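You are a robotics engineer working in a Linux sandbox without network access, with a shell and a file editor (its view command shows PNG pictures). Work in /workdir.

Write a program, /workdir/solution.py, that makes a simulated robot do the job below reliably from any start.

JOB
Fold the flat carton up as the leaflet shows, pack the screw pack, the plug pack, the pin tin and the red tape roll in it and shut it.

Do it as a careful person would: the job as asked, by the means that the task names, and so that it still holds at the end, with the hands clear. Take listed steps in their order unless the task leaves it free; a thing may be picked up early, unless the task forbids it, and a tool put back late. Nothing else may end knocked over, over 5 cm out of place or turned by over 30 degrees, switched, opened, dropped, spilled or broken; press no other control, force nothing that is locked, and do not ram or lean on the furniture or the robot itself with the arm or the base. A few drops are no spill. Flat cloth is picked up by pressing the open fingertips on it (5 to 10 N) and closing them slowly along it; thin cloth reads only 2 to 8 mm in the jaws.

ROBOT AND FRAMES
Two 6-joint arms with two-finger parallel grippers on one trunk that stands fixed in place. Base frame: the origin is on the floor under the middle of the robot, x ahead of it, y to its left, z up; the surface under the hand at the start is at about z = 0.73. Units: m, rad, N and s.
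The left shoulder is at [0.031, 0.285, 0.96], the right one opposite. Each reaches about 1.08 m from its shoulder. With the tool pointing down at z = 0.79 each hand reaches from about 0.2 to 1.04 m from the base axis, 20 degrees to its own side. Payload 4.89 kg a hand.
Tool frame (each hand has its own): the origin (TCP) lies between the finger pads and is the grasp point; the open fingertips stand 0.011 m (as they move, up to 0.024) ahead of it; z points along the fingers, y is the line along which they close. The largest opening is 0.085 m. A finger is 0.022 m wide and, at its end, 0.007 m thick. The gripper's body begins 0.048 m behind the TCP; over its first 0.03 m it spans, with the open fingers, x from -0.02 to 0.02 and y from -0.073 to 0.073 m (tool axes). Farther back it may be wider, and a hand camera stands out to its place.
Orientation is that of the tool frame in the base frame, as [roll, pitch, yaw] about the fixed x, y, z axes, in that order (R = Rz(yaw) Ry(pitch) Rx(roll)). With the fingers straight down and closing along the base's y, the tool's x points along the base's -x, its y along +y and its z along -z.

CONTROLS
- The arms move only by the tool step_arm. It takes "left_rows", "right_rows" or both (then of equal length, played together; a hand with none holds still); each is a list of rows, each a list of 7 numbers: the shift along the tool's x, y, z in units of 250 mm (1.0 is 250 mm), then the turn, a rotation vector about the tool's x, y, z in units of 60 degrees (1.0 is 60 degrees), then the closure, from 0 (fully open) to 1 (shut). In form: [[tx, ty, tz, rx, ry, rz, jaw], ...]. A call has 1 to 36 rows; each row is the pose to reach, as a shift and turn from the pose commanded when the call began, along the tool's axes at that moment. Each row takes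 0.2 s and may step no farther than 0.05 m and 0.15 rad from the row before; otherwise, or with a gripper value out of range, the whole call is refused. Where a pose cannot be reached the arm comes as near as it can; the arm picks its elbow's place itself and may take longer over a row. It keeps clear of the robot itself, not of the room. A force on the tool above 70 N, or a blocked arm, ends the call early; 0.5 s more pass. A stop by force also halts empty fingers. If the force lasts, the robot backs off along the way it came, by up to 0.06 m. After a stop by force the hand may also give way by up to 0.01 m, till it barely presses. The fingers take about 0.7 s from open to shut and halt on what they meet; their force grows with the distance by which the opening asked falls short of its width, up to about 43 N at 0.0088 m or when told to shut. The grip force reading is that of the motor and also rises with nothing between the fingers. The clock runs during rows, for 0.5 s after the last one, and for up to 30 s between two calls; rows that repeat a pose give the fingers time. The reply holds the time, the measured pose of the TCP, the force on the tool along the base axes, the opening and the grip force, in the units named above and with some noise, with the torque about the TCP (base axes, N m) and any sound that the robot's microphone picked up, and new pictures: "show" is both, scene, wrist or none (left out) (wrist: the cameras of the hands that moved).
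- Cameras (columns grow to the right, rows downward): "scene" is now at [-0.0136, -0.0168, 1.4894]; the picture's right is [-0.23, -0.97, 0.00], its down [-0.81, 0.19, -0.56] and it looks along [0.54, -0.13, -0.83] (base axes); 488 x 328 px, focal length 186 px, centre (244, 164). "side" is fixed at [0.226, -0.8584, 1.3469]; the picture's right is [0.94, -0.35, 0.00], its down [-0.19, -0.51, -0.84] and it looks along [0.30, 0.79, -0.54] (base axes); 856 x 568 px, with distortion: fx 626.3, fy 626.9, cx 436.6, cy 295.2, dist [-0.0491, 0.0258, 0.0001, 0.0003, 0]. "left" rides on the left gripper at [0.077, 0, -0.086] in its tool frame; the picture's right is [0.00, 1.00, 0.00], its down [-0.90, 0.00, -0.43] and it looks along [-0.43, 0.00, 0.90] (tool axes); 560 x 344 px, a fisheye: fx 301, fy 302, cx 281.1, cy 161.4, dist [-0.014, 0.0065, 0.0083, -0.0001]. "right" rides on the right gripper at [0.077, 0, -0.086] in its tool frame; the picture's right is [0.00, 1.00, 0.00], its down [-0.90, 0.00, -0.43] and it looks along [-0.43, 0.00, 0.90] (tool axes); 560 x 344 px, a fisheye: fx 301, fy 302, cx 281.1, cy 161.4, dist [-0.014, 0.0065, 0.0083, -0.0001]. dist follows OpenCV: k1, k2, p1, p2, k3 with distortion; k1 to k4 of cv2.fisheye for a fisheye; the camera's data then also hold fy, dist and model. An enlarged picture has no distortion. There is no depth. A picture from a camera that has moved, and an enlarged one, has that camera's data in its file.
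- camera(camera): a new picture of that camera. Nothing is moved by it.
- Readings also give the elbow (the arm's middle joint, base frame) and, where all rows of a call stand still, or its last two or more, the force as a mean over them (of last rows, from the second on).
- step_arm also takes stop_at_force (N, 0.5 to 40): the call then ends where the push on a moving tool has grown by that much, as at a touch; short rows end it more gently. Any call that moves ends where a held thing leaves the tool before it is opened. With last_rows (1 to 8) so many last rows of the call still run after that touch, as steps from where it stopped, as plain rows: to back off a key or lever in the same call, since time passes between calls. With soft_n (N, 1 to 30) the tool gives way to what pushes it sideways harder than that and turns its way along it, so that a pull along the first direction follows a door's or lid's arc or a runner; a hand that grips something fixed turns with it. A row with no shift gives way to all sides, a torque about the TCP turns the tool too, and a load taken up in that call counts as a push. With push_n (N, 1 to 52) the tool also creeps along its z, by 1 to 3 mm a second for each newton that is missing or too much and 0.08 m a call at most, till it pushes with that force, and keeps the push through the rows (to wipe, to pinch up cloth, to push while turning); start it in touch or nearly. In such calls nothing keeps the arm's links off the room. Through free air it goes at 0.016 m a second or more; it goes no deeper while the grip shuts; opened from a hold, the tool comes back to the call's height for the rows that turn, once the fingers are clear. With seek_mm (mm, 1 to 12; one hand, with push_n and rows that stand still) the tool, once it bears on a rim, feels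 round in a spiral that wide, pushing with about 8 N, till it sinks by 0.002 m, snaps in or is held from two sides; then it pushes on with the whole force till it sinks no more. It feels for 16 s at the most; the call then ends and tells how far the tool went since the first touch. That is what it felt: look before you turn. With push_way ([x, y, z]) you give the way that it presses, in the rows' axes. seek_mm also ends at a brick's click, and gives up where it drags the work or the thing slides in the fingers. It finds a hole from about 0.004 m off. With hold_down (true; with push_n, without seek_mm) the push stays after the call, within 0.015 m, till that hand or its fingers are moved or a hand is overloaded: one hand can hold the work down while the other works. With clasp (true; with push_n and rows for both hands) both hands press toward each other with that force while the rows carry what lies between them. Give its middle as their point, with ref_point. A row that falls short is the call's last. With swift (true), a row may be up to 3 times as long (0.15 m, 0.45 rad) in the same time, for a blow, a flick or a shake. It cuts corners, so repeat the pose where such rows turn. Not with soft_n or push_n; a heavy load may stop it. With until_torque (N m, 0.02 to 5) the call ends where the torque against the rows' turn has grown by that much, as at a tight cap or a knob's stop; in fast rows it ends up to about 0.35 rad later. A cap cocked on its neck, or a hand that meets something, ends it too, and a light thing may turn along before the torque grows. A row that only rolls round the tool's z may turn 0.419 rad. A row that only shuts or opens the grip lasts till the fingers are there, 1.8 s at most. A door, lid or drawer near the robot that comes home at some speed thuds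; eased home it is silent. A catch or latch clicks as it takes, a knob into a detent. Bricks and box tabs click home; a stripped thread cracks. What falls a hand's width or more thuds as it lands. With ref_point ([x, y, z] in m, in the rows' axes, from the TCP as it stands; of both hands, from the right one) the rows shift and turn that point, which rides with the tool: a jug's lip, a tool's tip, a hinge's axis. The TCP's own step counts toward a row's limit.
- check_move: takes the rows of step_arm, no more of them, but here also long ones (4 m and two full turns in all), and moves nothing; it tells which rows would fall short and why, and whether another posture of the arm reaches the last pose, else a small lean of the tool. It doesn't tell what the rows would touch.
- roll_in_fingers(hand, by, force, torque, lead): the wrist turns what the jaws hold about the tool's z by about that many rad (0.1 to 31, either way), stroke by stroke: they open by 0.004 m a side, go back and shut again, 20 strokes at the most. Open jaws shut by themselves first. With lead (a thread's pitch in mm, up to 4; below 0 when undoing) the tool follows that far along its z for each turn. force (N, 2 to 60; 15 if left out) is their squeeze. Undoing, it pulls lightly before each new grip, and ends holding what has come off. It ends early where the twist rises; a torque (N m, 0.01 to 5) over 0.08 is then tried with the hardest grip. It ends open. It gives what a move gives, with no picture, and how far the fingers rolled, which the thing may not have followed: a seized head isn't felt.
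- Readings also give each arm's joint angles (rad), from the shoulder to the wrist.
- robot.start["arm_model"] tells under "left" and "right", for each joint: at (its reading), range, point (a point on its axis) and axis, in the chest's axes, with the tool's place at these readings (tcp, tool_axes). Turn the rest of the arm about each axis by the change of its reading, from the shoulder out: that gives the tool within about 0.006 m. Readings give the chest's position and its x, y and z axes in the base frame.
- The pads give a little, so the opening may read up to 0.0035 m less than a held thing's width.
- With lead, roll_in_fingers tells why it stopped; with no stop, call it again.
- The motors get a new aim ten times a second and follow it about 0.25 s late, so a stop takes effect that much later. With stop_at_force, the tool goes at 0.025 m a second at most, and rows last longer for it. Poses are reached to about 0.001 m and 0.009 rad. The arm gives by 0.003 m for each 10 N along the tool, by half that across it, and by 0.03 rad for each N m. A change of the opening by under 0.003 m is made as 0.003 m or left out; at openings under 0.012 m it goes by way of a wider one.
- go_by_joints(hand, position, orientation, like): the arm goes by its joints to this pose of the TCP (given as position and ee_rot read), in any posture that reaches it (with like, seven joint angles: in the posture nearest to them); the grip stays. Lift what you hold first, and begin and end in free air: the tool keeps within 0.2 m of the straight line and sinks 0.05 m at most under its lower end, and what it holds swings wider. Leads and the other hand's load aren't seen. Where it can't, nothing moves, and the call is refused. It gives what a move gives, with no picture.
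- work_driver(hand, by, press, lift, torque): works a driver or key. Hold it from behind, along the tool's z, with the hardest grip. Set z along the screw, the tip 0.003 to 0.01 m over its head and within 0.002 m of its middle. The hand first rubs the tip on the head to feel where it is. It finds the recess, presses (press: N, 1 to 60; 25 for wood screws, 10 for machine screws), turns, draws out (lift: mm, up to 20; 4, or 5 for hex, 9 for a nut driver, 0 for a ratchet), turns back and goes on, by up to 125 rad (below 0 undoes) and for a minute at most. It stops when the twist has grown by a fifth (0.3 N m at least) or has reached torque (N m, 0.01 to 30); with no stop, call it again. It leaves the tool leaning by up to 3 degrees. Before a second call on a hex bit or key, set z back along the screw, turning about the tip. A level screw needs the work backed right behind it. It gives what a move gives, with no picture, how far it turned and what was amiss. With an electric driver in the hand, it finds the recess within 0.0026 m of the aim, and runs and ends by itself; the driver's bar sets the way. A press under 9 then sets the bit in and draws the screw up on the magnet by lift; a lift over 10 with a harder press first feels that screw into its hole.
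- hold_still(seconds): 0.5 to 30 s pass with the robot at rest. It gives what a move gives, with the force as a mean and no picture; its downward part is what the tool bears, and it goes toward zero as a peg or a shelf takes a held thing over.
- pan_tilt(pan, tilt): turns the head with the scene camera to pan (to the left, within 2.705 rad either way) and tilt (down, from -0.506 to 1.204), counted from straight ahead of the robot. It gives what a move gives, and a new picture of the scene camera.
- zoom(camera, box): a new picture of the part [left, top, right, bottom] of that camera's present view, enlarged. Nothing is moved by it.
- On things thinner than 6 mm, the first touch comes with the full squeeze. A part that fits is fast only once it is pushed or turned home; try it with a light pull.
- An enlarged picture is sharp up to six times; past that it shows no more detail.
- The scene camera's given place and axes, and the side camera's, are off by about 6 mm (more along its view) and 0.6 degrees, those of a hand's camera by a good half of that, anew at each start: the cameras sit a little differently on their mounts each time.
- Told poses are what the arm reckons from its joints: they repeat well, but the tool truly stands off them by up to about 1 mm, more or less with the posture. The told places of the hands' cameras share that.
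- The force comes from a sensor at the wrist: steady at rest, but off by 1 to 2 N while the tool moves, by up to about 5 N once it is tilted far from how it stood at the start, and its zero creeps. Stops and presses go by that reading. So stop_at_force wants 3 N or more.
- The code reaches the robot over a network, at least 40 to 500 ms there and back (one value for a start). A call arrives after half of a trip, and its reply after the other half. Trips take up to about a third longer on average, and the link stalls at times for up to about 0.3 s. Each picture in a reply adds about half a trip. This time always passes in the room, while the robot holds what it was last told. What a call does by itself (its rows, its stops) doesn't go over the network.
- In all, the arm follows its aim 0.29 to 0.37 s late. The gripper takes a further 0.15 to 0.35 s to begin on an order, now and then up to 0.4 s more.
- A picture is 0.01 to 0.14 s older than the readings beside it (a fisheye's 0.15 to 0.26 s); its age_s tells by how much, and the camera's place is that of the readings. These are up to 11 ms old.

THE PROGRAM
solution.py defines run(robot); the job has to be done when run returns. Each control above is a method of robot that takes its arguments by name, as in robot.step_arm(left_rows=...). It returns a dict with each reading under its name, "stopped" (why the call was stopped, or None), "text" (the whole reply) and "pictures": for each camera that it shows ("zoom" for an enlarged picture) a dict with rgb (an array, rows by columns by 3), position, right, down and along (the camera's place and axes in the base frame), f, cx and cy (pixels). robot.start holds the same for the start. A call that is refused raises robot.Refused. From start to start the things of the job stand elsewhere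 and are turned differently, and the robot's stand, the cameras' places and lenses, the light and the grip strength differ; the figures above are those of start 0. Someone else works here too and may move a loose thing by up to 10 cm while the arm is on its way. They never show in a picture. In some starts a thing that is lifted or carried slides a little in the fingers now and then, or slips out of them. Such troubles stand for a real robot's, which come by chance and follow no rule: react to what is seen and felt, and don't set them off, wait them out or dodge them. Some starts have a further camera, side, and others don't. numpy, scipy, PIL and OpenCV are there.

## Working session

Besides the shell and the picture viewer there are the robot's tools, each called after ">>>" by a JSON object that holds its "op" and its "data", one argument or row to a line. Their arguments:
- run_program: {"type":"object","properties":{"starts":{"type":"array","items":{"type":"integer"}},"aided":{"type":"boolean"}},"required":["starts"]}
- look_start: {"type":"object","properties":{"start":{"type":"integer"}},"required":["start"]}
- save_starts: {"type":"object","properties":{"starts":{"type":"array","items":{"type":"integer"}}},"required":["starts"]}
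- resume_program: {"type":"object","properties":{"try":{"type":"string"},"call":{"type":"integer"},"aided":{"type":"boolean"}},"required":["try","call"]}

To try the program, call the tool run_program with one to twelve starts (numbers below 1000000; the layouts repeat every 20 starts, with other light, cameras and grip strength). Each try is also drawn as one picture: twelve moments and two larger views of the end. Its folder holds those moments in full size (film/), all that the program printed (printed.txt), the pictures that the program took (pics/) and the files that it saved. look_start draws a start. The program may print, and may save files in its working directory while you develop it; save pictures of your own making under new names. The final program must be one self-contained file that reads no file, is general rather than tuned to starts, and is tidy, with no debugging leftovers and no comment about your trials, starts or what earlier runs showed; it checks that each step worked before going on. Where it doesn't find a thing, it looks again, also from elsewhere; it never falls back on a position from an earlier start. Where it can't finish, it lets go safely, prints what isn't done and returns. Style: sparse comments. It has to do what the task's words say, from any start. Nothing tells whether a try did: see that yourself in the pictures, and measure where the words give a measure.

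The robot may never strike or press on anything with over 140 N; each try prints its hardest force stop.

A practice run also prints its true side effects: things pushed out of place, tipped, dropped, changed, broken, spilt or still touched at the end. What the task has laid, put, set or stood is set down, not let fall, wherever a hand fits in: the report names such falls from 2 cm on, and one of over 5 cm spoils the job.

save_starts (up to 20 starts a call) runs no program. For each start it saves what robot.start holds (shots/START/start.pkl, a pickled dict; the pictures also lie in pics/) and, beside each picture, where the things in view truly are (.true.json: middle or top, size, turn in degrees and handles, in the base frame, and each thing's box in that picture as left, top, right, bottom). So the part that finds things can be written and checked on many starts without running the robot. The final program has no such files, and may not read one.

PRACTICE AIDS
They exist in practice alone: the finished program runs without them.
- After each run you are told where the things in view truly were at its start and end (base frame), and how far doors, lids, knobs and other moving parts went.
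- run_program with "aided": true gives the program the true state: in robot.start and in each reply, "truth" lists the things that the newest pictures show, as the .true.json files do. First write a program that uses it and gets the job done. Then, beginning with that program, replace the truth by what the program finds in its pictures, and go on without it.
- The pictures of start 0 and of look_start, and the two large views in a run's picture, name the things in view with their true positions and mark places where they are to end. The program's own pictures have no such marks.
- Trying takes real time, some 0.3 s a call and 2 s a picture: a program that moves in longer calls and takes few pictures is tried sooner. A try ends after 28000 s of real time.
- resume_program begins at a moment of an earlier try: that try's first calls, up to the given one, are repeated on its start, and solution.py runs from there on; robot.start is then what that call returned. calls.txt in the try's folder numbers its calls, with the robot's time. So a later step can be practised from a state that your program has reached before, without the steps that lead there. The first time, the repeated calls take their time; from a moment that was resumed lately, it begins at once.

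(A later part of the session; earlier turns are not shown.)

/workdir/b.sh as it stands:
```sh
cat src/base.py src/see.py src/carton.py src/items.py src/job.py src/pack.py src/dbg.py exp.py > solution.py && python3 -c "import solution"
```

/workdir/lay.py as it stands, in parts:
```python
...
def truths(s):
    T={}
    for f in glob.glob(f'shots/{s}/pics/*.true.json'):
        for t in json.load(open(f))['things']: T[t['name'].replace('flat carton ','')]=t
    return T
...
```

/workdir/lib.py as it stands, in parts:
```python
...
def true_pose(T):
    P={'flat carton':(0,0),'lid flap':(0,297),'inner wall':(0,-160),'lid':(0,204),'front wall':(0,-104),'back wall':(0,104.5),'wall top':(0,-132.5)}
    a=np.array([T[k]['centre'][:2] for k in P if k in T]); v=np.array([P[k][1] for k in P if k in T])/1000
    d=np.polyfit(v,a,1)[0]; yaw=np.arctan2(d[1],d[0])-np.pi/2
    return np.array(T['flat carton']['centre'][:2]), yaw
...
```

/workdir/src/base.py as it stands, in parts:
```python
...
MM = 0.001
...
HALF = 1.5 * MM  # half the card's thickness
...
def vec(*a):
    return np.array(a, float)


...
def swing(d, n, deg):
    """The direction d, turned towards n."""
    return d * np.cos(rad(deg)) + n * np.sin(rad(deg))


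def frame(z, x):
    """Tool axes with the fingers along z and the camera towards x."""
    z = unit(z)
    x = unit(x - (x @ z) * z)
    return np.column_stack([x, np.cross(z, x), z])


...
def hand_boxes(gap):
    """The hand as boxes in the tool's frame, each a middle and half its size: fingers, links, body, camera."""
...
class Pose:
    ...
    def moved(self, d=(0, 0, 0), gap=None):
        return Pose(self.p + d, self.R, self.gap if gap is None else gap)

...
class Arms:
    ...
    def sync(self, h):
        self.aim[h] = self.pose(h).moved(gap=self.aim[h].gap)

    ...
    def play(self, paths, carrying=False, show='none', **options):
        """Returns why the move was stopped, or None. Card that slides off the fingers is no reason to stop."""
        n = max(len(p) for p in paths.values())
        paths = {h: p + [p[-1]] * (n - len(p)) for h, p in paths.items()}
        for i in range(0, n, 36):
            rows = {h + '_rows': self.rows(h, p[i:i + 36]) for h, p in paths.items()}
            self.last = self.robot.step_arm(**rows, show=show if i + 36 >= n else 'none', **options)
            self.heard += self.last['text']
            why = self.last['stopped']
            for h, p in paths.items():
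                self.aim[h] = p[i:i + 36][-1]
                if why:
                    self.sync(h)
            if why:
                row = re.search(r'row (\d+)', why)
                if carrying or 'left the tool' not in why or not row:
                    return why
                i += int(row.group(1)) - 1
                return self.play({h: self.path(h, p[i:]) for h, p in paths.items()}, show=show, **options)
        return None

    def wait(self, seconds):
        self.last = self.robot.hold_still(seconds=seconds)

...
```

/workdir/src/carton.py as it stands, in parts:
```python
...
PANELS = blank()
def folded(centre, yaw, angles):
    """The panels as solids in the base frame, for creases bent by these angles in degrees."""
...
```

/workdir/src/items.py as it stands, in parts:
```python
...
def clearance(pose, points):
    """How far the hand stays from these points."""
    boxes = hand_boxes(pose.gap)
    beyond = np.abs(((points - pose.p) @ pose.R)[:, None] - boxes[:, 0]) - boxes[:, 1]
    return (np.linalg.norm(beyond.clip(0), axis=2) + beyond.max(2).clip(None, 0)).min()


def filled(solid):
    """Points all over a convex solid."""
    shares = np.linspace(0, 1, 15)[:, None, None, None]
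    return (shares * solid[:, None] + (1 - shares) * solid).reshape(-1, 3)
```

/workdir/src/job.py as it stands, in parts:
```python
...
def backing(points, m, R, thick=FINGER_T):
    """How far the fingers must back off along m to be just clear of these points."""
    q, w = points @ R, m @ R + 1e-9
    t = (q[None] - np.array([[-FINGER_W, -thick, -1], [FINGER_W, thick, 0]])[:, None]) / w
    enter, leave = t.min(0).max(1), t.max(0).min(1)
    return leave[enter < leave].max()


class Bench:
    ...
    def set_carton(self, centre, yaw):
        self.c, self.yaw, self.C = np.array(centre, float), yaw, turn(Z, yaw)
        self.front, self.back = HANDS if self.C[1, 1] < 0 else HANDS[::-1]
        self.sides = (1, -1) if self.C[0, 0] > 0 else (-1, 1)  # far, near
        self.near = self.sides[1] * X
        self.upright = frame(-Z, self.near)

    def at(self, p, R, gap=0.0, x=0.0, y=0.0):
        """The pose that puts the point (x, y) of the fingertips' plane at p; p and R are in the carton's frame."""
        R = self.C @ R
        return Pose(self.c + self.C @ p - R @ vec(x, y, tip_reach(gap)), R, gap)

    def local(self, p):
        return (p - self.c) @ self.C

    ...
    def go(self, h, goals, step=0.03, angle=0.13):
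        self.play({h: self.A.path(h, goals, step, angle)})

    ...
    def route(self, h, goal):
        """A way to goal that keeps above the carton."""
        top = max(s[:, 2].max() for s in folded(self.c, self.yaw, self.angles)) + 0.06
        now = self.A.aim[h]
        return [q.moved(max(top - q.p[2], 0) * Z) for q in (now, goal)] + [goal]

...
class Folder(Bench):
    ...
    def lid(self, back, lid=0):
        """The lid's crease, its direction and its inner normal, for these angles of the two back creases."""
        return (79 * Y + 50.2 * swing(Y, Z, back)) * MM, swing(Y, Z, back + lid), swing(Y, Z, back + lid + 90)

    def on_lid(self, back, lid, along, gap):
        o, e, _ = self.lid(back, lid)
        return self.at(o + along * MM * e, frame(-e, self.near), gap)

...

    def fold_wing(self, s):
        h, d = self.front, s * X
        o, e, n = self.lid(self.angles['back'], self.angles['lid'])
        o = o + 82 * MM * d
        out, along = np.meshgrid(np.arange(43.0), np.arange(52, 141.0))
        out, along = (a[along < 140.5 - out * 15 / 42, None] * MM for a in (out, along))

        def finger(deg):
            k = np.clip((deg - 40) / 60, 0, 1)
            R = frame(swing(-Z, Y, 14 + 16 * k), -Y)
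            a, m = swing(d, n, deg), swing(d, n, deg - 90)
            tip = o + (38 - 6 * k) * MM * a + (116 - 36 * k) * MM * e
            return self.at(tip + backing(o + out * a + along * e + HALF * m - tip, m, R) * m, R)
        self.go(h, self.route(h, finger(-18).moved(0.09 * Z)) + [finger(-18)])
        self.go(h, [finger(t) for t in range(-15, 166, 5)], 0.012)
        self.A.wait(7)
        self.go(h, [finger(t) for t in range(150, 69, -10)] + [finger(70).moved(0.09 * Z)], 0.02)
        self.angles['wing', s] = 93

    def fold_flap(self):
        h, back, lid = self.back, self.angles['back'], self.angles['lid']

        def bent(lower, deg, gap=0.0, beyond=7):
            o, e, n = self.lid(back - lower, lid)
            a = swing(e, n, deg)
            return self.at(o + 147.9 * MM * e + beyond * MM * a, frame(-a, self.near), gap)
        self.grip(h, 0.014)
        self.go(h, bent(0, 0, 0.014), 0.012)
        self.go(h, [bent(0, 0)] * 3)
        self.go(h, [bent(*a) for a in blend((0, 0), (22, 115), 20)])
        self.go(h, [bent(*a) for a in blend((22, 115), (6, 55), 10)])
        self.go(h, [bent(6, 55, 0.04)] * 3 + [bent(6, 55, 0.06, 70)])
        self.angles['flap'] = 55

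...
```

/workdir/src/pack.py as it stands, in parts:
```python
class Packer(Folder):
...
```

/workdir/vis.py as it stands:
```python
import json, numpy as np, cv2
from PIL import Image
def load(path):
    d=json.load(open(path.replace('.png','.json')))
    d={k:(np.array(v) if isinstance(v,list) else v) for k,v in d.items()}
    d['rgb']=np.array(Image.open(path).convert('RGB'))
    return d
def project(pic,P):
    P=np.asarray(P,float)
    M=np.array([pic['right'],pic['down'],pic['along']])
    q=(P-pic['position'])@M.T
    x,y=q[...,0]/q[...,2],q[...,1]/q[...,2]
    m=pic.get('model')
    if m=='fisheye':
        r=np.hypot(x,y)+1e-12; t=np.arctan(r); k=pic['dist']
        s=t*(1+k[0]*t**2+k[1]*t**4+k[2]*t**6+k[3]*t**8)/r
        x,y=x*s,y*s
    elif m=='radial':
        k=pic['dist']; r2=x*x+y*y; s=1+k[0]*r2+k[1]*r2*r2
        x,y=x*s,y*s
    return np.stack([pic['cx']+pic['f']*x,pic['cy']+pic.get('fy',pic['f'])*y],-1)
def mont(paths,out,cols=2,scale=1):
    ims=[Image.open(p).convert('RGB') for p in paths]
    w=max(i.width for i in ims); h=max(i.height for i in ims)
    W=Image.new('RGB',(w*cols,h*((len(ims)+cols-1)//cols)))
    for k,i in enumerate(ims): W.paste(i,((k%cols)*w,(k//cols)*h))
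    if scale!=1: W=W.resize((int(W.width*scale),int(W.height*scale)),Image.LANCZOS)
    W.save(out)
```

```bash
cd /workdir && cut -c1-210 runs/042_start2/log.txt | sed -n '1,300p' | awk 'NR>120'
```

```text
#114 t=264 lock_front:693 | F tip=[0.1, -72.5, 50.1] F=[4, 1, -26] gap=0.0 ERR=10mm,0d oF=[-2, -2, -32]
      snap #115 true-est=(0.5,-1.5,-0.3) fr=90 to=94 in=85 s+=86 fe+=90 be+=-39 s-=90 fe-=90 be-=-37
#116 t=266 lock_front:696 | F tip=[-0.3, -74.0, 90.6] F=[0, 0, 0] gap=0.0 oF=[-1, -2, -33]
      snap #117 true-est=(0.5,-1.5,-0.3) fr=90 to=94 in=85 s+=86 fe+=90 be+=-39 s-=90 fe-=90 be-=-37
click True
#118 t=268 ease:585 | B tip=[-0.2, 58.5, 7.3] F=[-2, 0, -1] gap=0.0
#119 t=270  | B tip=[-1.1, 58.8, 107.2] F=[-1, -1, 1] gap=0.0
#120 t=274 look:508<look_over:520 | F tip=[-28.1, -141.2, 158.4] F=[0, 0, 0] gap=84.7 | B tip=[-29.3, 200.3, 159.3] F=[0, 1, 0] gap=85.0
   SURVEY moved=(0.3,-0.8,-0.0) share=0.97 s+=91 fe+=85 be+=-38 s-=90 fe-=86 be-=-37 fr=89 to=91 in=90 
           true-est=(0.3,-0.6,-0.2) fr=90 to=94 in=85 s+=91 fe+=90 be+=-39 s-=90 fe-=90 be-=-37
#121 t=277 hold_front:701 | F tip=[-0.3, -75.0, 22.5] F=[0, 0, 0] gap=34.7
#122 t=280 hold_front:702 | F tip=[-0.3, -75.0, 20.1] F=[0, 0, 0] gap=9.5
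#123 t=283 fold_ear:647 | B tip=[130.2, 86.1, 8.7] F=[0, 0, -1] gap=0.0
#124 t=288 fold_ear:648 | B tip=[59.4, 41.4, 8.8] F=[1, 0, -1] gap=0.0 CLEAR=11
#126 t=298 fold_ear:651 | B tip=[70.4, 117.9, 88.6] F=[0, 0, 0] gap=0.0 CLEAR=11
#127 t=300 fold_ear:647 | B tip=[-128.8, 86.8, 8.4] F=[0, 1, -1] gap=0.0
#128 t=306 fold_ear:648 | B tip=[-59.3, 41.0, 9.0] F=[-1, 0, 0] gap=0.0 CLEAR=11
#130 t=315 fold_ear:651 | B tip=[-71.0, 116.9, 88.5] F=[0, 0, 0] gap=0.0 CLEAR=11
#131 t=318 look:508<look_over:520 | B tip=[-29.5, 201.3, 158.6] F=[1, 1, 0] gap=85.0
   SURVEY moved=(0.3,2.1,0.0) share=0.86 s+=90 fe+=90 be+=85 s-=90 fe-=90 be-=85 fr=90 to=92 in=88 
           true-est=(-0.6,-0.8,-0.2) fr=90 to=94 in=86 s+=91 fe+=90 be+=96 s-=92 fe-=90 be-=95
#132 t=321 raise_back:727 | B tip=[-0.5, 333.6, 216.7] F=[-2, -1, 1] gap=70.3
#133 t=323 raise_back:728 | F tip=[0.1, -87.1, 19.5] F=[-1, 0, -1] gap=9.5
#134 t=325 raise_back:729 | B tip=[-0.5, 266.1, 143.7] F=[-2, -2, 0] gap=70.3
#135 t=328 raise_back:731 | F tip=[-0.1, -77.2, 20.3] F=[-1, 0, -1] gap=9.5 | B tip=[-0.4, 231.0, 152.3] F=[-1, -2, 2] gap=29.7
#136 t=330 raise_back:733 | B tip=[-0.2, 207.2, 127.7] F=[-2, -2, 1] gap=24.1
#137 t=332 raise_back:734 | B tip=[0.1, 207.1, 127.5] F=[-1, -4, 0] gap=3.2
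#138 t=335 raise_back:737 | B tip=[0.0, 79.1, 180.1] F=[-1, -2, 0] gap=3.2
#140 t=342 raise_back:739 | B tip=[0.6, 208.2, 124.5] F=[-2, 1, 0] gap=3.2
#141 t=344 grip:497<let_go_front:707 | F tip=[-0.4, -77.4, 21.0] F=[0, 0, 0] gap=30.4
#142 t=345 let_go_front:708 | F tip=[-0.0, -77.7, 101.0] F=[0, 0, 0] gap=30.4
#143 t=348 look:508<look_over:520 | F tip=[-28.6, -0.8, 159.8] F=[0, 0, 0] gap=85.0
   SURVEY moved=(-0.6,1.8,0.1) share=0.92 s+=90 fe+=90 be+=85 s-=90 fe-=90 be-=85 fr=90 to=92 in=88 ba=38 li=8 
           true-est=(-0.5,-0.7,-0.3) fr=89 to=92 in=87 li=4 s+=91 fe+=90 be+=96 s-=92 fe-=90 be-=95
#144 t=354 fold_wing:755 | F tip=[105.6, 241.5, 83.2] F=[-7, -2, -17] gap=0.0 ERR=9mm,1d oF=[4, 0, 12]
#146 t=363 fold_wing:756 | F tip=[53.9, 163.3, 100.8] F=[-3, 2, -7] gap=0.0 ERR=3mm,0d
#148 t=374 fold_wing:758 | F tip=[103.8, 165.8, 211.9] F=[-1, -1, 0] gap=0.0
#149 t=378 fold_wing:755 | F tip=[-105.6, 239.8, 77.9] F=[4, 1, -7] gap=0.0 ERR=4mm,1d oF=[-4, -2, 6] CLEAR=19
#151 t=387 fold_wing:756 | F tip=[-53.8, 163.0, 98.7] F=[2, 2, -3] gap=0.0 oF=[-5, -3, 0]
#153 t=399 fold_wing:758 | F tip=[-104.9, 165.3, 211.9] F=[-1, 0, -1] gap=0.0
#154 t=404 look:508<look_over:520 | F tip=[-29.1, -1.3, 158.8] F=[0, 0, 0] gap=85.0
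   SURVEY moved=(9.7,-8.7,2.1) share=0.97 s+=90 fe+=90 be+=86 s-=90 fe-=90 be-=85 fr=90 to=92 in=88 ba=34 li=5 w+=95 w-=90 
           true-est=(-0.1,0.2,-0.4) tilt1 fr=89 to=92 in=87 ba=37 li=7 fl=2 s+=91 fe+=90 be+=94 w+=90 s-=92 fe-=90 be-=94 w-=98
#155 t=406 hold_front:701 | F tip=[0.2, -75.9, 22.6] F=[0, 0, 0] gap=35.3
#156 t=409 hold_front:702 | F tip=[0.3, -76.1, 20.2] F=[0, 1, 0] gap=9.5
#157 t=411 grip:497<fold_flap:768 | B tip=[-1.3, 215.8, 124.4] F=[-1, -1, 1] gap=14.0
#158 t=412 fold_flap:769 | B tip=[0.3, 241.1, 125.9] F=[-2, -1, 1] gap=14.0
      snap #159 true-est=(-1.3,0.9,-0.4) tilt1 fr=90 to=92 in=88 ba=37 s+=91 fe+=90 be+=94 w+=90 s-=92 fe-=90 be-=94 w-=98
#160 t=415 fold_flap:770 | B tip=[0.4, 240.9, 125.9] F=[-2, -1, 1] gap=3.2
      snap #161 true-est=(-1.3,0.9,-0.4) tilt1 fr=90 to=92 in=88 ba=37 s+=91 fe+=90 be+=94 w+=90 s-=92 fe-=90 be-=94 w-=98
#162 t=420 fold_flap:771 | B tip=[0.2, 265.6, 60.3] F=[0, -2, -3] gap=2.8
      snap #163 true-est=(-2.0,-0.3,-0.4) tilt1 fr=90 to=92 in=88 ba=37 fl=116 s+=91 fe+=90 be+=94 w+=90 s-=92 fe-=90 be-=94 w-=98
#164 t=424 fold_flap:772 | B tip=[0.3, 247.6, 111.7] F=[-1, -3, -1] gap=2.8
      snap #165 true-est=(-1.0,-0.1,-0.4) tilt1 fr=90 to=92 in=88 ba=37 fl=56 s+=91 fe+=90 be+=94 w+=90 s-=92 fe-=90 be-=94 w-=98
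#166 t=426 fold_flap:773 | B tip=[-0.3, 250.0, 174.6] F=[0, 0, 0] gap=60.9
      snap #167 true-est=(-1.3,0.9,-0.4) tilt1 fr=90 to=92 in=88 ba=37 fl=56 s+=91 fe+=90 be+=94 w+=90 s-=92 fe-=90 be-=94 w-=98
#168 t=428 grip:497<let_go_front:707 | F tip=[0.3, -75.8, 21.1] F=[-1, 0, -1] gap=30.4
#169 t=430 let_go_front:708 | F tip=[0.0, -76.2, 100.5] F=[0, 0, 0] gap=30.4
#170 t=432 look:508<look_over:520 | F tip=[-29.6, -101.0, 159.3] F=[0, 0, -1] gap=85.0 | B tip=[-29.8, 280.8, 159.3] F=[0, 0, 0] gap=85.0
   SURVEY moved=(-1.0,1.3,-0.3) share=0.89 s+=90 fe+=90 be+=86 s-=90 fe-=90 be-=85 fr=90 to=92 in=88 ba=31 li=-0 w+=94 w-=90 fl=56 
           true-est=(-0.0,-1.4,-0.1) fr=89 to=91 in=88 ba=37 fl=56 s+=91 fe+=90 be+=94 w+=90 s-=92 fe-=90 be-=94 w-=98
#171 t=437 find_item:850<wf:1015 | F tip=[101.3, -346.4, 255.5] F=[0, 0, 0] gap=85.0
#172 t=440 look:508<find_item:854 | B tip=[-54.1, 455.6, 149.5] F=[0, 0, 0] gap=85.0
#173 t=444 look:508<find_item:854 | B tip=[-54.9, 456.9, 149.3] F=[0, 0, 0] gap=85.0
   ITEM screw pack left [0.49  0.411 0.752] tilt 0 share 0.34 (array([-0. , -0.2, -0. ]), 0)
#174 t=449 look:508<take:880 | B tip=[-54.4, 450.7, 58.7] F=[0, 0, -1] gap=58.4
#175 t=451 take:885<pack:923 | B tip=[-53.4, 450.8, 36.7] F=[0, 0, 0] gap=58.4
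#176 t=454 touch:494<take:886 | B tip=[-54.1, 450.6, 8.8] F=[0, 0, 0] gap=58.4
#177 t=456 grip:497<take:891 | B tip=[-54.1, 450.7, 5.5] F=[0, 0, 0] gap=39.9
#179 t=468 carry:908<pack:926 | B tip=[-35.4, -28.5, 90.7] F=[0, 0, 1] gap=39.9
#180 t=470 set_down:915<pack:929 | B tip=[-35.5, -28.5, 41.2] F=[0, 0, 0] gap=39.9
      snap #181 true-est=(-0.0,-1.4,-0.1) fr=89 to=91 in=88 ba=31 fl=56 s+=91 fe+=90 be+=94 w+=90 s-=92 fe-=90 be-=94 w-=98
#182 t=475 touch:494<set_down:916 | B tip=[-36.1, -29.1, 8.8] F=[0, 0, -1] gap=39.9 ERR=6mm,0d STOP stopped in row 19 (left hand): the force on the tool changed
#183 t=477 grip:497<set_down:917 | B tip=[-36.1, -29.1, 10.5] F=[0, 0, 0] gap=50.4
#184 t=478 set_down:918<pack:929 | B tip=[-36.6, -28.9, 110.5] F=[0, 0, 0] gap=50.4
      snap #185 true-est=(-0.0,-1.4,-0.1) fr=89 to=91 in=88 ba=31 fl=56 s+=91 fe+=90 be+=94 w+=90 s-=91 fe-=90 be-=94 w-=98
#186 t=483 look:508<look_over:520 | B tip=[-30.5, 0.9, 158.9] F=[0, 0, -1] gap=85.0
   SURVEY moved=(0.4,-0.6,-0.0) share=0.89 s+=90 fe+=90 be+=87 s-=90 fe-=90 be-=85 fr=90 to=92 in=88 ba=31 li=-0 w+=94 w-=90 fl=56 
           true-est=(-0.4,-0.7,-0.1) fr=89 to=91 in=88 ba=31 fl=56 s+=91 fe+=90 be+=94 w+=90 s-=91 fe-=90 be-=94 w-=98
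scre=[-37, -29, 12],0 plug=[-152, 345, 9],0 pin =[48, -239, 8],0 red =[174, -100, 8],0
#187 t=485 find_item:850<wf:1015 | F tip=[101.3, -346.6, 255.4] F=[0, 0, -1] gap=85.0
#188 t=489 look:508<find_item:854 | B tip=[-153.8, 343.3, 149.8] F=[0, 0, 0] gap=85.0
#189 t=493 look:508<find_item:854 | B tip=[-154.0, 343.3, 149.2] F=[0, 1, -1] gap=85.0
   ITEM plug pack left [0.37  0.331 0.753] tilt 3 share 0.16 (array([-0.4, -0.1, -0.6]), 0)
#190 t=498 look:508<take:880 | B tip=[-152.4, 346.9, 59.5] F=[0, 0, -1] gap=59.8
#191 t=500 take:885<pack:923 | B tip=[-151.6, 344.9, 37.2] F=[0, 0, 0] gap=59.8
#192 t=503 touch:494<take:886 | B tip=[-151.0, 345.6, 9.1] F=[0, 0, -1] gap=59.8
#193 t=505 grip:497<take:891 | B tip=[-151.0, 345.5, 5.7] F=[0, 0, -1] gap=41.6
#195 t=516 carry:908<pack:926 | B tip=[38.0, 32.7, 90.9] F=[0, 0, 0] gap=41.6
#196 t=517 set_down:915<pack:929 | B tip=[37.7, 32.8, 40.8] F=[0, 0, 0] gap=41.6
      snap #197 true-est=(-0.4,-0.7,-0.1) fr=89 to=91 in=88 ba=31 fl=56 s+=91 fe+=90 be+=94 w+=90 s-=91 fe-=90 be-=94 w-=98
#198 t=522 touch:494<set_down:916 | B tip=[37.4, 32.4, 9.3] F=[0, 0, -1] gap=41.6 ERR=7mm,0d STOP stopped in row 19 (left hand): the force on the tool changed
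#199 t=524 grip:497<set_down:917 | B tip=[37.5, 32.4, 11.0] F=[0, 0, 0] gap=51.4
#200 t=526 set_down:918<pack:929 | B tip=[37.3, 32.6, 110.9] F=[0, 0, 0] gap=51.4
      snap #201 true-est=(-0.4,-0.7,-0.1) fr=89 to=91 in=88 ba=31 fl=56 s+=91 fe+=90 be+=94 w+=90 s-=91 fe-=90 be-=94 w-=98
#202 t=530 look:508<look_over:520 | B tip=[-29.1, 0.2, 158.4] F=[0, 0, -1] gap=83.3
   SURVEY moved=(0.0,-0.1,-0.0) share=0.95 s+=90 fe+=90 be+=88 s-=90 fe-=90 be-=85 fr=90 to=92 in=88 ba=30 li=0 w+=94 w-=91 fl=56 
           true-est=(-0.5,-0.6,-0.1) fr=89 to=91 in=88 ba=31 fl=56 s+=91 fe+=90 be+=94 w+=90 s-=91 fe-=90 be-=94 w-=98
scre=[-37, -29, 12],0 plug=[37, 33, 12],0 pin =[48, -239, 8],0 red =[174, -99, 8],0
#203 t=535 find_item:850<wf:1015 | B tip=[-73.5, 353.2, 257.1] F=[0, 1, 0] gap=83.3 ERR=2mm,0d
#204 t=538 look:508<find_item:854 | F tip=[40.0, -230.7, 148.9] F=[0, 0, -1] gap=85.0
#205 t=542 look:508<find_item:854 | F tip=[40.4, -230.6, 149.7] F=[0, 1, 0] gap=85.0
   ITEM pin tin right [ 0.424 -0.283  0.751] tilt 3 share 0.96 (array([-0.3, -1.3, -0. ]), 0)
#206 t=547 look:508<take:880 | F tip=[47.5, -237.2, 58.0] F=[0, -1, -1] gap=66.1
#207 t=549 take:885<pack:923 | F tip=[47.0, -237.7, 36.7] F=[0, 0, 0] gap=66.1
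#208 t=552 touch:494<take:886 | F tip=[48.8, -237.3, 8.2] F=[0, 0, 0] gap=66.1
#209 t=554 grip:497<take:891 | F tip=[48.8, -237.3, 3.8] F=[0, 0, 0] gap=46.9
#210 t=561 carry:908<pack:926 | F tip=[-31.6, 32.2, 91.5] F=[0, 0, 0] gap=46.9
#211 t=562 set_down:915<pack:929 | F tip=[-31.0, 32.2, 41.7] F=[0, 0, 0] gap=46.9
      snap #212 true-est=(-0.5,-0.6,-0.1) fr=89 to=91 in=88 ba=31 fl=56 s+=91 fe+=90 be+=94 w+=90 s-=91 fe-=90 be-=94 w-=98
#213 t=568 touch:494<set_down:916 | F tip=[-31.0, 31.3, 6.9] F=[0, 0, -1] gap=46.9 ERR=4mm,0d STOP stopped in row 20 (right hand): the force on the tool change
#214 t=570 grip:497<set_down:917 | F tip=[-31.0, 31.3, 9.2] F=[0, 0, 0] gap=58.1
#215 t=571 set_down:918<pack:929 | F tip=[-30.8, 31.5, 109.9] F=[0, 1, 0] gap=58.1
      snap #216 true-est=(-0.5,-0.6,-0.1) fr=89 to=91 in=88 ba=31 fl=56 s+=91 fe+=90 be+=94 w+=90 s-=91 fe-=90 be-=94 w-=98
#217 t=576 look:508<look_over:520 | F tip=[-28.9, -1.1, 158.8] F=[0, 0, 0] gap=83.6
   SURVEY moved=(-0.2,0.6,0.1) share=0.86 s+=90 fe+=90 be+=88 s-=90 fe-=90 be-=85 fr=90 to=92 in=88 ba=30 li=1 w+=94 w-=91 fl=55 
           true-est=(-0.3,-1.3,-0.2) fr=89 to=91 in=88 ba=31 fl=56 s+=91 fe+=90 be+=94 w+=90 s-=91 fe-=90 be-=94 w-=98
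scre=[-37, -30, 12],0 plug=[38, 33, 12],0 pin =[-31, 31, 11],0 red =[174, -101, 8],0
#218 t=578 find_item:850<wf:1015 | B tip=[-72.5, 353.5, 256.9] F=[-1, 0, 0] gap=83.3 ERR=2mm,0d
#219 t=582 look:508<find_item:854 | F tip=[174.8, -101.9, 149.3] F=[0, 0, 0] gap=83.6
#220 t=586 look:508<find_item:854 | F tip=[175.1, -102.8, 148.7] F=[0, 0, 0] gap=83.6
   ITEM red tape roll right [ 0.58  -0.178  0.752] tilt 6 share 0.94 (array([ 0. , -0.6, -0.7]), 0)
#221 t=591 look:508<take:880 | F tip=[171.6, -99.1, 59.2] F=[0, 0, -1] gap=67.5
#222 t=592 take:885<pack:923 | F tip=[172.6, -99.2, 36.8] F=[0, 0, 0] gap=67.5
#223 t=595 touch:494<take:886 | F tip=[173.8, -100.2, 9.4] F=[0, 0, 0] gap=67.5
#224 t=598 grip:497<take:891 | F tip=[174.1, -100.3, 5.1] F=[0, 0, 0] gap=49.7
#225 t=604 carry:908<pack:926 | F tip=[30.7, -29.9, 91.0] F=[0, 1, 0] gap=49.7
#226 t=605 set_down:915<pack:929 | F tip=[30.7, -29.5, 41.9] F=[0, 1, 0] gap=49.7
      snap #227 true-est=(-0.3,-1.3,-0.2) fr=89 to=91 in=88 ba=31 fl=56 s+=91 fe+=90 be+=94 w+=90 s-=91 fe-=90 be-=94 w-=98
#228 t=610 touch:494<set_down:916 | F tip=[31.0, -28.8, 8.9] F=[0, 0, 0] gap=49.7 ERR=6mm,0d STOP stopped in row 19 (right hand): the force on the tool change
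#229 t=612 grip:497<set_down:917 | F tip=[31.0, -28.7, 11.1] F=[0, 0, -1] gap=59.8
#230 t=614 set_down:918<pack:929 | F tip=[30.6, -29.4, 111.8] F=[0, 0, 0] gap=59.8
      snap #231 true-est=(-0.3,-1.3,-0.2) fr=89 to=91 in=88 ba=31 fl=56 s+=91 fe+=90 be+=94 w+=90 s-=91 fe-=90 be-=94 w-=98
#232 t=619 look:508<look_over:520 | F tip=[-29.9, -2.0, 159.5] F=[-1, 0, 0] gap=85.0
   SURVEY moved=(-0.4,-0.2,0.0) share=0.92 s+=90 fe+=90 be+=88 s-=90 fe-=90 be-=85 fr=90 to=92 in=88 ba=30 li=1 w+=94 w-=91 fl=55 
           true-est=(0.1,-1.1,-0.2) fr=89 to=91 in=88 ba=31 fl=56 s+=91 fe+=90 be+=94 w+=90 s-=91 fe-=90 be-=94 w-=98
scre=[-36, -30, 12],0 plug=[38, 33, 12],0 pin =[-31, 32, 11],0 red =[31, -27, 11],0
#233 t=621 look:508<look_over:520 | F tip=[-29.4, -100.7, 159.5] F=[0, 0, 0] gap=85.0 | B tip=[-32.1, 281.3, 159.1] F=[0, 0, 0] gap=83.3 ERR=3mm,0d
   SURVEY moved=(-0.0,0.1,-0.1) share=0.94 s+=90 fe+=90 be+=89 s-=90 fe-=90 be-=85 fr=90 to=92 in=88 ba=31 li=-0 w+=94 w-=91 fl=56 
           true-est=(0.1,-1.2,-0.1) fr=89 to=91 in=88 ba=31 fl=56 s+=91 fe+=90 be+=94 w+=90 s-=91 fe-=90 be-=94 w-=98
#234 t=627 hold_down:570<lower_lid:790 | F tip=[0.5, -76.4, 65.2] F=[-1, 0, -1] gap=0.0
#235 t=629 touch:494<hold_down:571 | F tip=[-0.1, -76.3, 53.6] F=[-1, 0, -1] gap=0.0 ERR=4mm,0d STOP stopped in row 8 (right hand): the force on the tool changed
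#236 t=631 press:580<lower_lid:791 | F tip=[-0.0, -76.6, 52.3] F=[-1, 3, -24] gap=0.0 ERR=8mm,1d
#237 t=635 lower_lid:794 | B tip=[0.0, 277.3, 28.2] F=[-2, -4, -2] gap=71.1 oF=[-1, 3, -23]
      snap #238 true-est=(-0.1,-0.2,-0.1) fr=90 to=91 in=88 ba=31 fl=56 s+=91 fe+=90 be+=94 w+=90 s-=91 fe-=90 be-=94 w-=98
#239 t=639 lower_lid:796 | B tip=[0.3, 189.2, 130.9] F=[-2, -2, 2] gap=70.7 oF=[-1, 4, -22]
      snap #240 true-est=(-0.1,-0.2,-0.1) fr=90 to=91 in=88 ba=31 li=4 fl=56 s+=91 fe+=90 be+=94 w+=90 s-=91 fe-=90 be-=94 w-=98
#241 t=643 lower_lid:796 | B tip=[-0.1, 90.7, 92.5] F=[-2, -3, 0] gap=70.7 oF=[-1, 4, -22]
      snap #242 true-est=(-0.1,-0.2,-0.1) fr=90 to=91 in=88 ba=91 li=14 fl=56 s+=91 fe+=90 be+=94 w+=90 s-=91 fe-=90 be-=94 w-=98
#243 t=646 lower_lid:796 | B tip=[0.2, 73.5, 80.8] F=[-1, -3, 0] gap=71.1 oF=[-1, 4, -22]
      snap #244 true-est=(-0.1,-0.2,-0.1) fr=90 to=91 in=88 ba=91 li=33 fl=56 s+=91 fe+=90 be+=94 w+=90 s-=91 fe-=90 be-=94 w-=98
#245 t=649 lower_lid:796 | B tip=[0.3, 57.1, 71.3] F=[-1, -3, 0] gap=70.7 oF=[-1, 4, -21]
      snap #246 true-est=(-0.1,-0.2,-0.1) fr=90 to=91 in=88 ba=91 li=53 fl=56 s+=91 fe+=90 be+=94 w+=90 s-=91 fe-=90 be-=94 w-=98
#247 t=651 lower_lid:797 | B tip=[0.4, 51.3, 64.4] F=[0, -2, -1] gap=70.7 oF=[-1, 3, -22]
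      snap #248 true-est=(-0.1,-0.2,-0.1) fr=90 to=91 in=88 ba=91 li=62 fl=56 s+=91 fe+=90 be+=94 w+=90 s-=91 fe-=90 be-=94 w-=98
#249 t=653 ease:585<tuck_flap:805 | F tip=[-0.5, -76.5, 52.8] F=[-1, 1, -2] gap=0.0
#250 t=656 tuck_flap:806 | F tip=[-0.0, -93.5, 120.1] F=[0, 0, 0] gap=0.0
      snap #251 true-est=(-0.1,-0.2,-0.1) fr=90 to=91 in=89 ba=91 li=62 fl=56 s+=91 fe+=90 be+=94 w+=90 s-=91 fe-=90 be-=94 w-=98
#252 t=660 tuck_flap:808 | F tip=[0.4, -71.4, 89.8] F=[1, 3, -1] gap=0.0
      snap #253 true-est=(-0.1,-0.2,-0.1) fr=89 to=91 in=89 ba=87 li=66 fl=101 s+=91 fe+=90 be+=94 w+=90 s-=91 fe-=90 be-=94 w-=98
#254 t=663 tuck_flap:810 | B tip=[0.3, 51.4, 48.2] F=[-1, -3, -1] gap=70.0 | F tip=[0.2, -77.8, 55.5] F=[0, 2, -1] gap=0.0
      snap #255 true-est=(-0.1,-0.2,-0.1) fr=89 to=91 in=89 ba=87 li=80 fl=98 s+=91 fe+=90 be+=94 w+=90 s-=91 fe-=90 be-=94 w-=98
#256 t=664 tuck_flap:812 | B tip=[0.7, 51.3, 45.5] F=[0, -3, -4] gap=70.3 ERR=2mm,0d
      snap #257 true-est=(-0.1,-0.2,-0.1) fr=89 to=91 in=89 ba=87 li=82 fl=97 s+=91 fe+=90 be+=93 w+=90 s-=91 fe-=90 be-=93 w-=98
#258 t=666 tuck_flap:813 | F tip=[0.7, -127.6, 85.1] F=[0, 0, 0] gap=0.0
      snap #259 true-est=(-0.1,-0.2,-0.1) fr=89 to=91 in=89 ba=87 li=83 fl=92 s+=91 fe+=90 be+=92 w+=90 s-=91 fe-=90 be-=92 w-=98
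#260 t=669 tuck_flap:814 | B tip=[0.5, 50.5, 30.9] F=[-1, -1, -2] gap=70.0
      snap #261 true-est=(-0.1,-0.2,-0.1) fr=89 to=91 in=89 ba=88 li=95 fl=92 s+=91 fe+=90 be+=90 w+=90 s-=91 fe-=90 be-=90 w-=97
#263 t=675 tuck_flap:816 | B tip=[0.0, 84.8, 123.7] F=[-1, -1, 1] gap=69.6
      snap #264 true-est=(-0.1,-0.2,-0.1) fr=89 to=91 in=89 ba=88 li=95 fl=85 s+=91 fe+=90 be+=90 w+=90 s-=91 fe-=90 be-=90 w-=97
#265 t=680 look:508<look_over:520 | F tip=[-28.8, -140.9, 158.6] F=[0, 0, 0] gap=85.0 | B tip=[-28.7, 140.5, 159.0] F=[0, 0, 0] gap=85.0
   SURVEY moved=(0.5,0.0,0.1) share=0.95 s+=90 fe+=90 be+=89 s-=90 fe-=90 be-=85 fr=90 to=92 in=88 ba=86 li=93 w+=94 w-=91 fl=88 
           true-est=(-0.6,-0.2,-0.2) fr=89 to=91 in=89 ba=88 li=95 fl=85 s+=91 fe+=90 be+=90 w+=90 s-=91 fe-=90 be-=90 w-=97
```

```bash
cd /workdir && cat lay.py | head -30; python3 - <<'E'
from lib import *
for s in range(20):
    T=truths(s)
    if s==0: print([k for k in T]); print({k:T[k] for k in T if 'leaf' in k or 'mat' in k or 'table' in k})
    c,y=true_pose(T)
    L=[T[k] for k in T if 'leaf' in k]
    print(s,np.round(c,3),round(np.degrees(y)%360),[(np.round(l['centre'],3).tolist(),l.get('yaw')) for l in L],[np.round(T[k]['centre'][:2],3).tolist() for k in T if 'mat' in k])
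E
```

```text
import json,glob,numpy as np,cv2
def truths(s):
    T={}
    for f in glob.glob(f'shots/{s}/pics/*.true.json'):
        for t in json.load(open(f))['things']: T[t['name'].replace('flat carton ','')]=t
    return T
half=[(0,-183.5),(81.2,-183.5),(84,-136),(87.6,-129),(87.6,-79),(90,-75),(90,-135),(124,-135),(134.6,-114),(134.6,-75),(136.8,-76),(136.8,77),(134.6,114),(124,135),(90,135),(87.6,130),(82,137),(100,145),(124.2,182),(124.2,256),(82,271),(77.5,278),(66,320),(0,320)]
out=np.array(half+[(-u,v) for u,v in half[::-1]])/1000
if __name__=='__main__':
  W=np.full((5*260,4*400,3),255,np.uint8)
  for s in range(20):
    T=truths(s); ox,oy=(s%4)*400,(s//4)*260
    def px(P): P=np.array(P); return np.stack([ox+200-P[...,1]*330, oy+250-(P[...,0]-0.22)*330],-1).astype(np.int32)
    def R(y): y=np.radians(y); return np.array([[np.cos(y),-np.sin(y)],[np.sin(y),np.cos(y)]])
    def box(t,col,fill=False):
        c=np.array([(1,1),(1,-1),(-1,-1),(-1,1)])*np.array(t['size'][:2])/2@R(t['yaw']).T+t['centre'][:2]
        (cv2.fillPoly(W,[px(c)],col) if fill else cv2.polylines(W,[px(c)],True,col,1))
    if 'board' in T: box(T['board'],(0,140,0))
    if 'leaflet' in T: box(T['leaflet'],(100,100,100))
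    t=T['flat carton']; cv2.polylines(W,[px(out@R(t['yaw']).T+t['centre'][:2])],True,(0,90,160),1)
    for n,c in (('screw pack',(255,0,0)),('plug pack',(0,200,220)),('pin tin',(0,130,255)),('red tape roll',(0,0,255))):
        if n in T:
            box(T[n],c,True)
            if T[n]['tilt']>2: cv2.putText(W,str(T[n]['tilt']),tuple(px(T[n]['centre'][:2])+10),0,0.4,(0,0,0))
    cv2.putText(W,str(s)+(' nb' if 'board' not in T else ''),(ox+5,oy+20),0,0.6,(0,0,0))
  cv2.imwrite('pics/lay.png',W)
['flat carton', 'screw pack', 'inside', 'plug pack', 'pin tin', 'red tape roll', 'inner wall', 'left front ear', 'wall top', 'left lid wing', 'front wall', 'left side', 'lid flap', 'leaflet', 'right front ear', 'left back ear']
{'leaflet': {'name': 'flat carton leaflet', 'centre': [0.75, -0.027, 0.863], 'size': [0.42, 0.193, 0.265], 'yaw': -88.0, 'tilt': 0, 'foot_top_z': [0.73, 0.995], 'box': [-8, 161, 282, 381]}}
0 [ 0.435 -0.019] 179 [([0.75, -0.027, 0.863], -88.0)] []
1 [0.537 0.037] 181 [] []
2 [ 0.423 -0.034] 345 [([0.783, 0.046, 0.863], -90.0)] []
3 [0.614 0.056] 179 [] []
4 [ 0.442 -0.046] 168 [] []
5 [0.599 0.039] 180 [] []
6 [0.598 0.053] 182 [] []
7 [0.588 0.037] 180 [] []
8 [0.622 0.014] 183 [] []
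9 [0.581 0.096] 164 [] []
10 [0.573 0.092] 180 [] []
11 [ 0.488 -0.123] 347 [([0.813, 0.097, 0.863], -89.0)] []
12 [0.615 0.068] 181 [] []
13 [0.457 0.064] 179 [([0.764, -0.077, 0.863], -90.0)] []
14 [0.505 0.095] 180 [] []
15 [0.597 0.134] 183 [] []
16 [0.521 0.135] 186 [] []
17 [0.609 0.119] 180 [] []
18 [0.504 0.033] 182 [([0.81, -0.034, 0.863], -88.0)] []
19 [ 0.486 -0.125] 357 [] []
```

View /workdir/start0/pics/000_side.png

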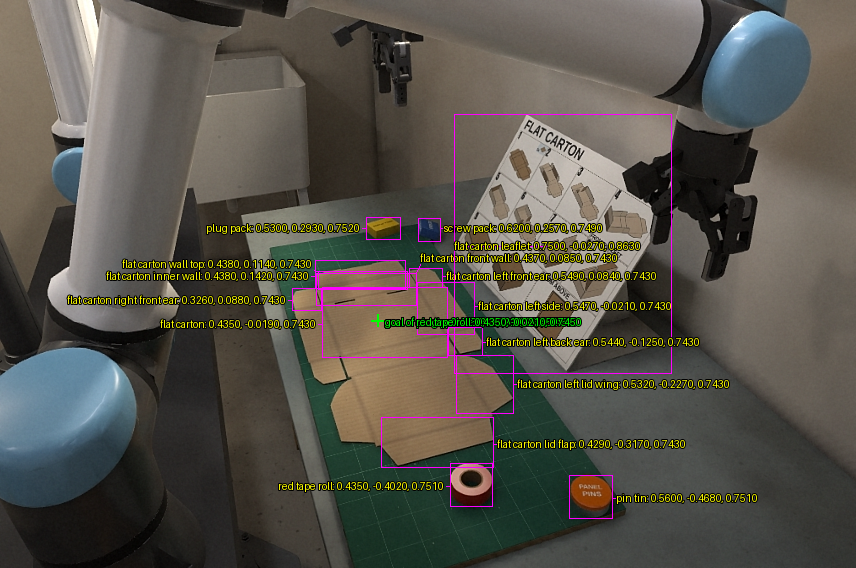

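```bash
cd /workdir && python3 - <<'E'
import re
s=open('src/job.py').read()
a=s.index("    def fold_wing(self, s):"); b=s.index("    def fold_flap(self):")
s=s[:a]+'''    def fold_wing(self, s):
        """A slanting finger slips under the wing from the side and straightens as the wing comes up."""
        h, d = self.front, s * X
        o, e, n = self.lid(self.angles['back'], self.angles['lid'])
        o = o + 82 * MM * d + 106 * MM * e

        def finger(deg):
            R = frame(swing(swing(-Z, Y, 36), -d, np.interp(deg, (10, 70), (24, 0))), self.near)
            a, m = swing(d, n, deg), swing(d, n, deg - 90)
            card = o + np.arange(0, 42.3, 0.2)[:, None] * MM * a + HALF * m
            tip = o + np.interp(deg, (0, 30, 70), (48, 38, 32)) * MM * a
            return self.at(tip + backing(card - tip, m, R) * m, R)
        start = finger(0).moved(self.C @ (-0.007 * n))
        self.go(h, self.route(h, start.moved(self.C @ (0.025 * d))) + [start])
        self.go(h, [finger(t) for t in range(0, 166, 5)], 0.012)
        self.A.wait(7)
        self.go(h, [finger(t) for t in range(150, 69, -10)] + [finger(70).moved(0.09 * Z)], 0.02)
        self.angles['wing', s] = 93

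'''+s[b:]
open('src/job.py','w').write(s)
s=open('src/base.py').read()
s=s.replace("""                if why:
                    self.sync(h)""","""                if why or f'{h} hand out of reach' in self.last['text']:
                    self.sync(h)""")
open('src/base.py','w').write(s)
E
cat > dry.py <<'E'
"""dry run of the planned poses"""
import numpy as np, pickle
for _f in ('base','see','carton','items','job','pack'): exec(open(f'/workdir/src/{_f}.py').read())
class Fake:
    start=pickle.load(open('/workdir/shots/0/start.pkl','rb'))
def hand_pts(q):
    g=np.array([(x,y,z) for x in np.linspace(-1,1,5) for y in np.linspace(-1,1,5) for z in np.linspace(-1,1,9)])
    return np.vstack([m+g*h for m,h in hand_boxes(q.gap)])@q.R.T+q.p
def make():
    J=Packer(Fake); J.set_carton(vec(0.435,-0.019,0.7435),np.pi); J.rec=[]
    def play(paths,**k):
        J.rec.append(paths)
        for h,p in paths.items(): J.A.aim[h]=p[-1]
    J.A.play=play; J.A.wait=lambda s:None
    return J
E
cat > t6.py <<'E'
exec(open('dry.py').read())
J=make(); F,B=J.front,J.back
J.angles={'front':90,'top':90,'inner':90,'back':38,'lid':8}|{(k,s):90 for k in('side','front ear','back ear') for s in (1,-1)}
J.A.aim[B]=J.on_lid(38,8,130,0); J.A.aim[F]=J.at(vec(0,0,0.16),J.upright)
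o,e,n=J.lid(38,8)
for s in J.sides:
    goals=[]; go=J.go; J.go=lambda h,g,*a,**k:(goals.append(g),go(h,g,*a,**k)); J.fold_wing(s); J.go=go
    for t,q in list(zip(range(0,166,5),goals[1]))[::2]:
        an=J.angles|{('wing',s):t}; sol=dict(zip(PANELS,folded(J.c,J.yaw,an)))
        tip=J.local(q.tip())-o
        others=np.vstack([filled(v) for k,v in sol.items() if k!=('wing',s)])
        print(s,t,'tip u,e,n',np.round([tip[0]*1e3,tip@e*1e3,tip@n*1e3]),'wing %.1f other %.0f B %.0f'%(clearance(q,filled(sol['wing',s]))*1e3,clearance(q,others)*1e3,clearance(J.A.aim[B],hand_pts(q))*1e3))
E
python3 t6.py
```

```text
-1 0 tip u,e,n [-130.  106.  -16.] wing -0.4 other 38 B 96
-1 10 tip u,e,n [-129.  106.  -10.] wing -0.1 other 36 B 100
-1 20 tip u,e,n [-128.  106.   -4.] wing -0.1 other 34 B 96
-1 30 tip u,e,n [-125.  106.    1.] wing -0.1 other 32 B 92
-1 40 tip u,e,n [-123.  106.    8.] wing -0.0 other 30 B 91
-1 50 tip u,e,n [-119.  106.   15.] wing -0.0 other 28 B 90
-1 60 tip u,e,n [-114.  106.   20.] wing -0.1 other 27 B 89
-1 70 tip u,e,n [-109.  106.   24.] wing 0.0 other 26 B 88
-1 80 tip u,e,n [-102.  106.   29.] wing 0.0 other 27 B 83
-1 90 tip u,e,n [-95. 106.  32.] wing 0.0 other 29 B 77
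-1 100 tip u,e,n [-89. 106.  34.] wing 0.4 other 31 B 72
-1 110 tip u,e,n [-82. 106.  34.] wing 0.1 other 31 B 66
-1 120 tip u,e,n [-75. 106.  33.] wing 0.5 other 30 B 60
-1 130 tip u,e,n [-69. 106.  31.] wing -0.4 other 28 B 53
-1 140 tip u,e,n [-63. 106.  27.] wing 0.2 other 25 B 47
-1 150 tip u,e,n [-58. 106.  22.] wing -0.7 other 19 B 40
-1 160 tip u,e,n [-54. 106.  16.] wing -0.6 other 13 B 36
1 0 tip u,e,n [130. 106. -16.] wing -0.4 other 38 B 78
1 10 tip u,e,n [129. 106. -10.] wing -0.1 other 36 B 79
1 20 tip u,e,n [128. 106.  -4.] wing -0.1 other 34 B 79
1 30 tip u,e,n [125. 106.   1.] wing -0.1 other 32 B 79
1 40 tip u,e,n [123. 106.   8.] wing -0.0 other 30 B 80
1 50 tip u,e,n [119. 106.  15.] wing -0.0 other 28 B 83
1 60 tip u,e,n [114. 106.  20.] wing -0.1 other 27 B 86
1 70 tip u,e,n [109. 106.  24.] wing -0.0 other 26 B 88
1 80 tip u,e,n [102. 106.  29.] wing -0.0 other 27 B 83
1 90 tip u,e,n [ 94. 106.  32.] wing -0.0 other 29 B 77
1 100 tip u,e,n [ 89. 106.  34.] wing 0.4 other 31 B 72
1 110 tip u,e,n [ 82. 106.  34.] wing 0.1 other 31 B 66
1 120 tip u,e,n [ 75. 106.  33.] wing 0.5 other 30 B 60
1 130 tip u,e,n [ 69. 106.  31.] wing -0.4 other 28 B 53
1 140 tip u,e,n [ 63. 106.  27.] wing 0.2 other 25 B 47
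1 150 tip u,e,n [ 58. 106.  22.] wing -0.7 other 19 B 40
1 160 tip u,e,n [ 54. 106.  16.] wing -0.6 other 13 B 36
```

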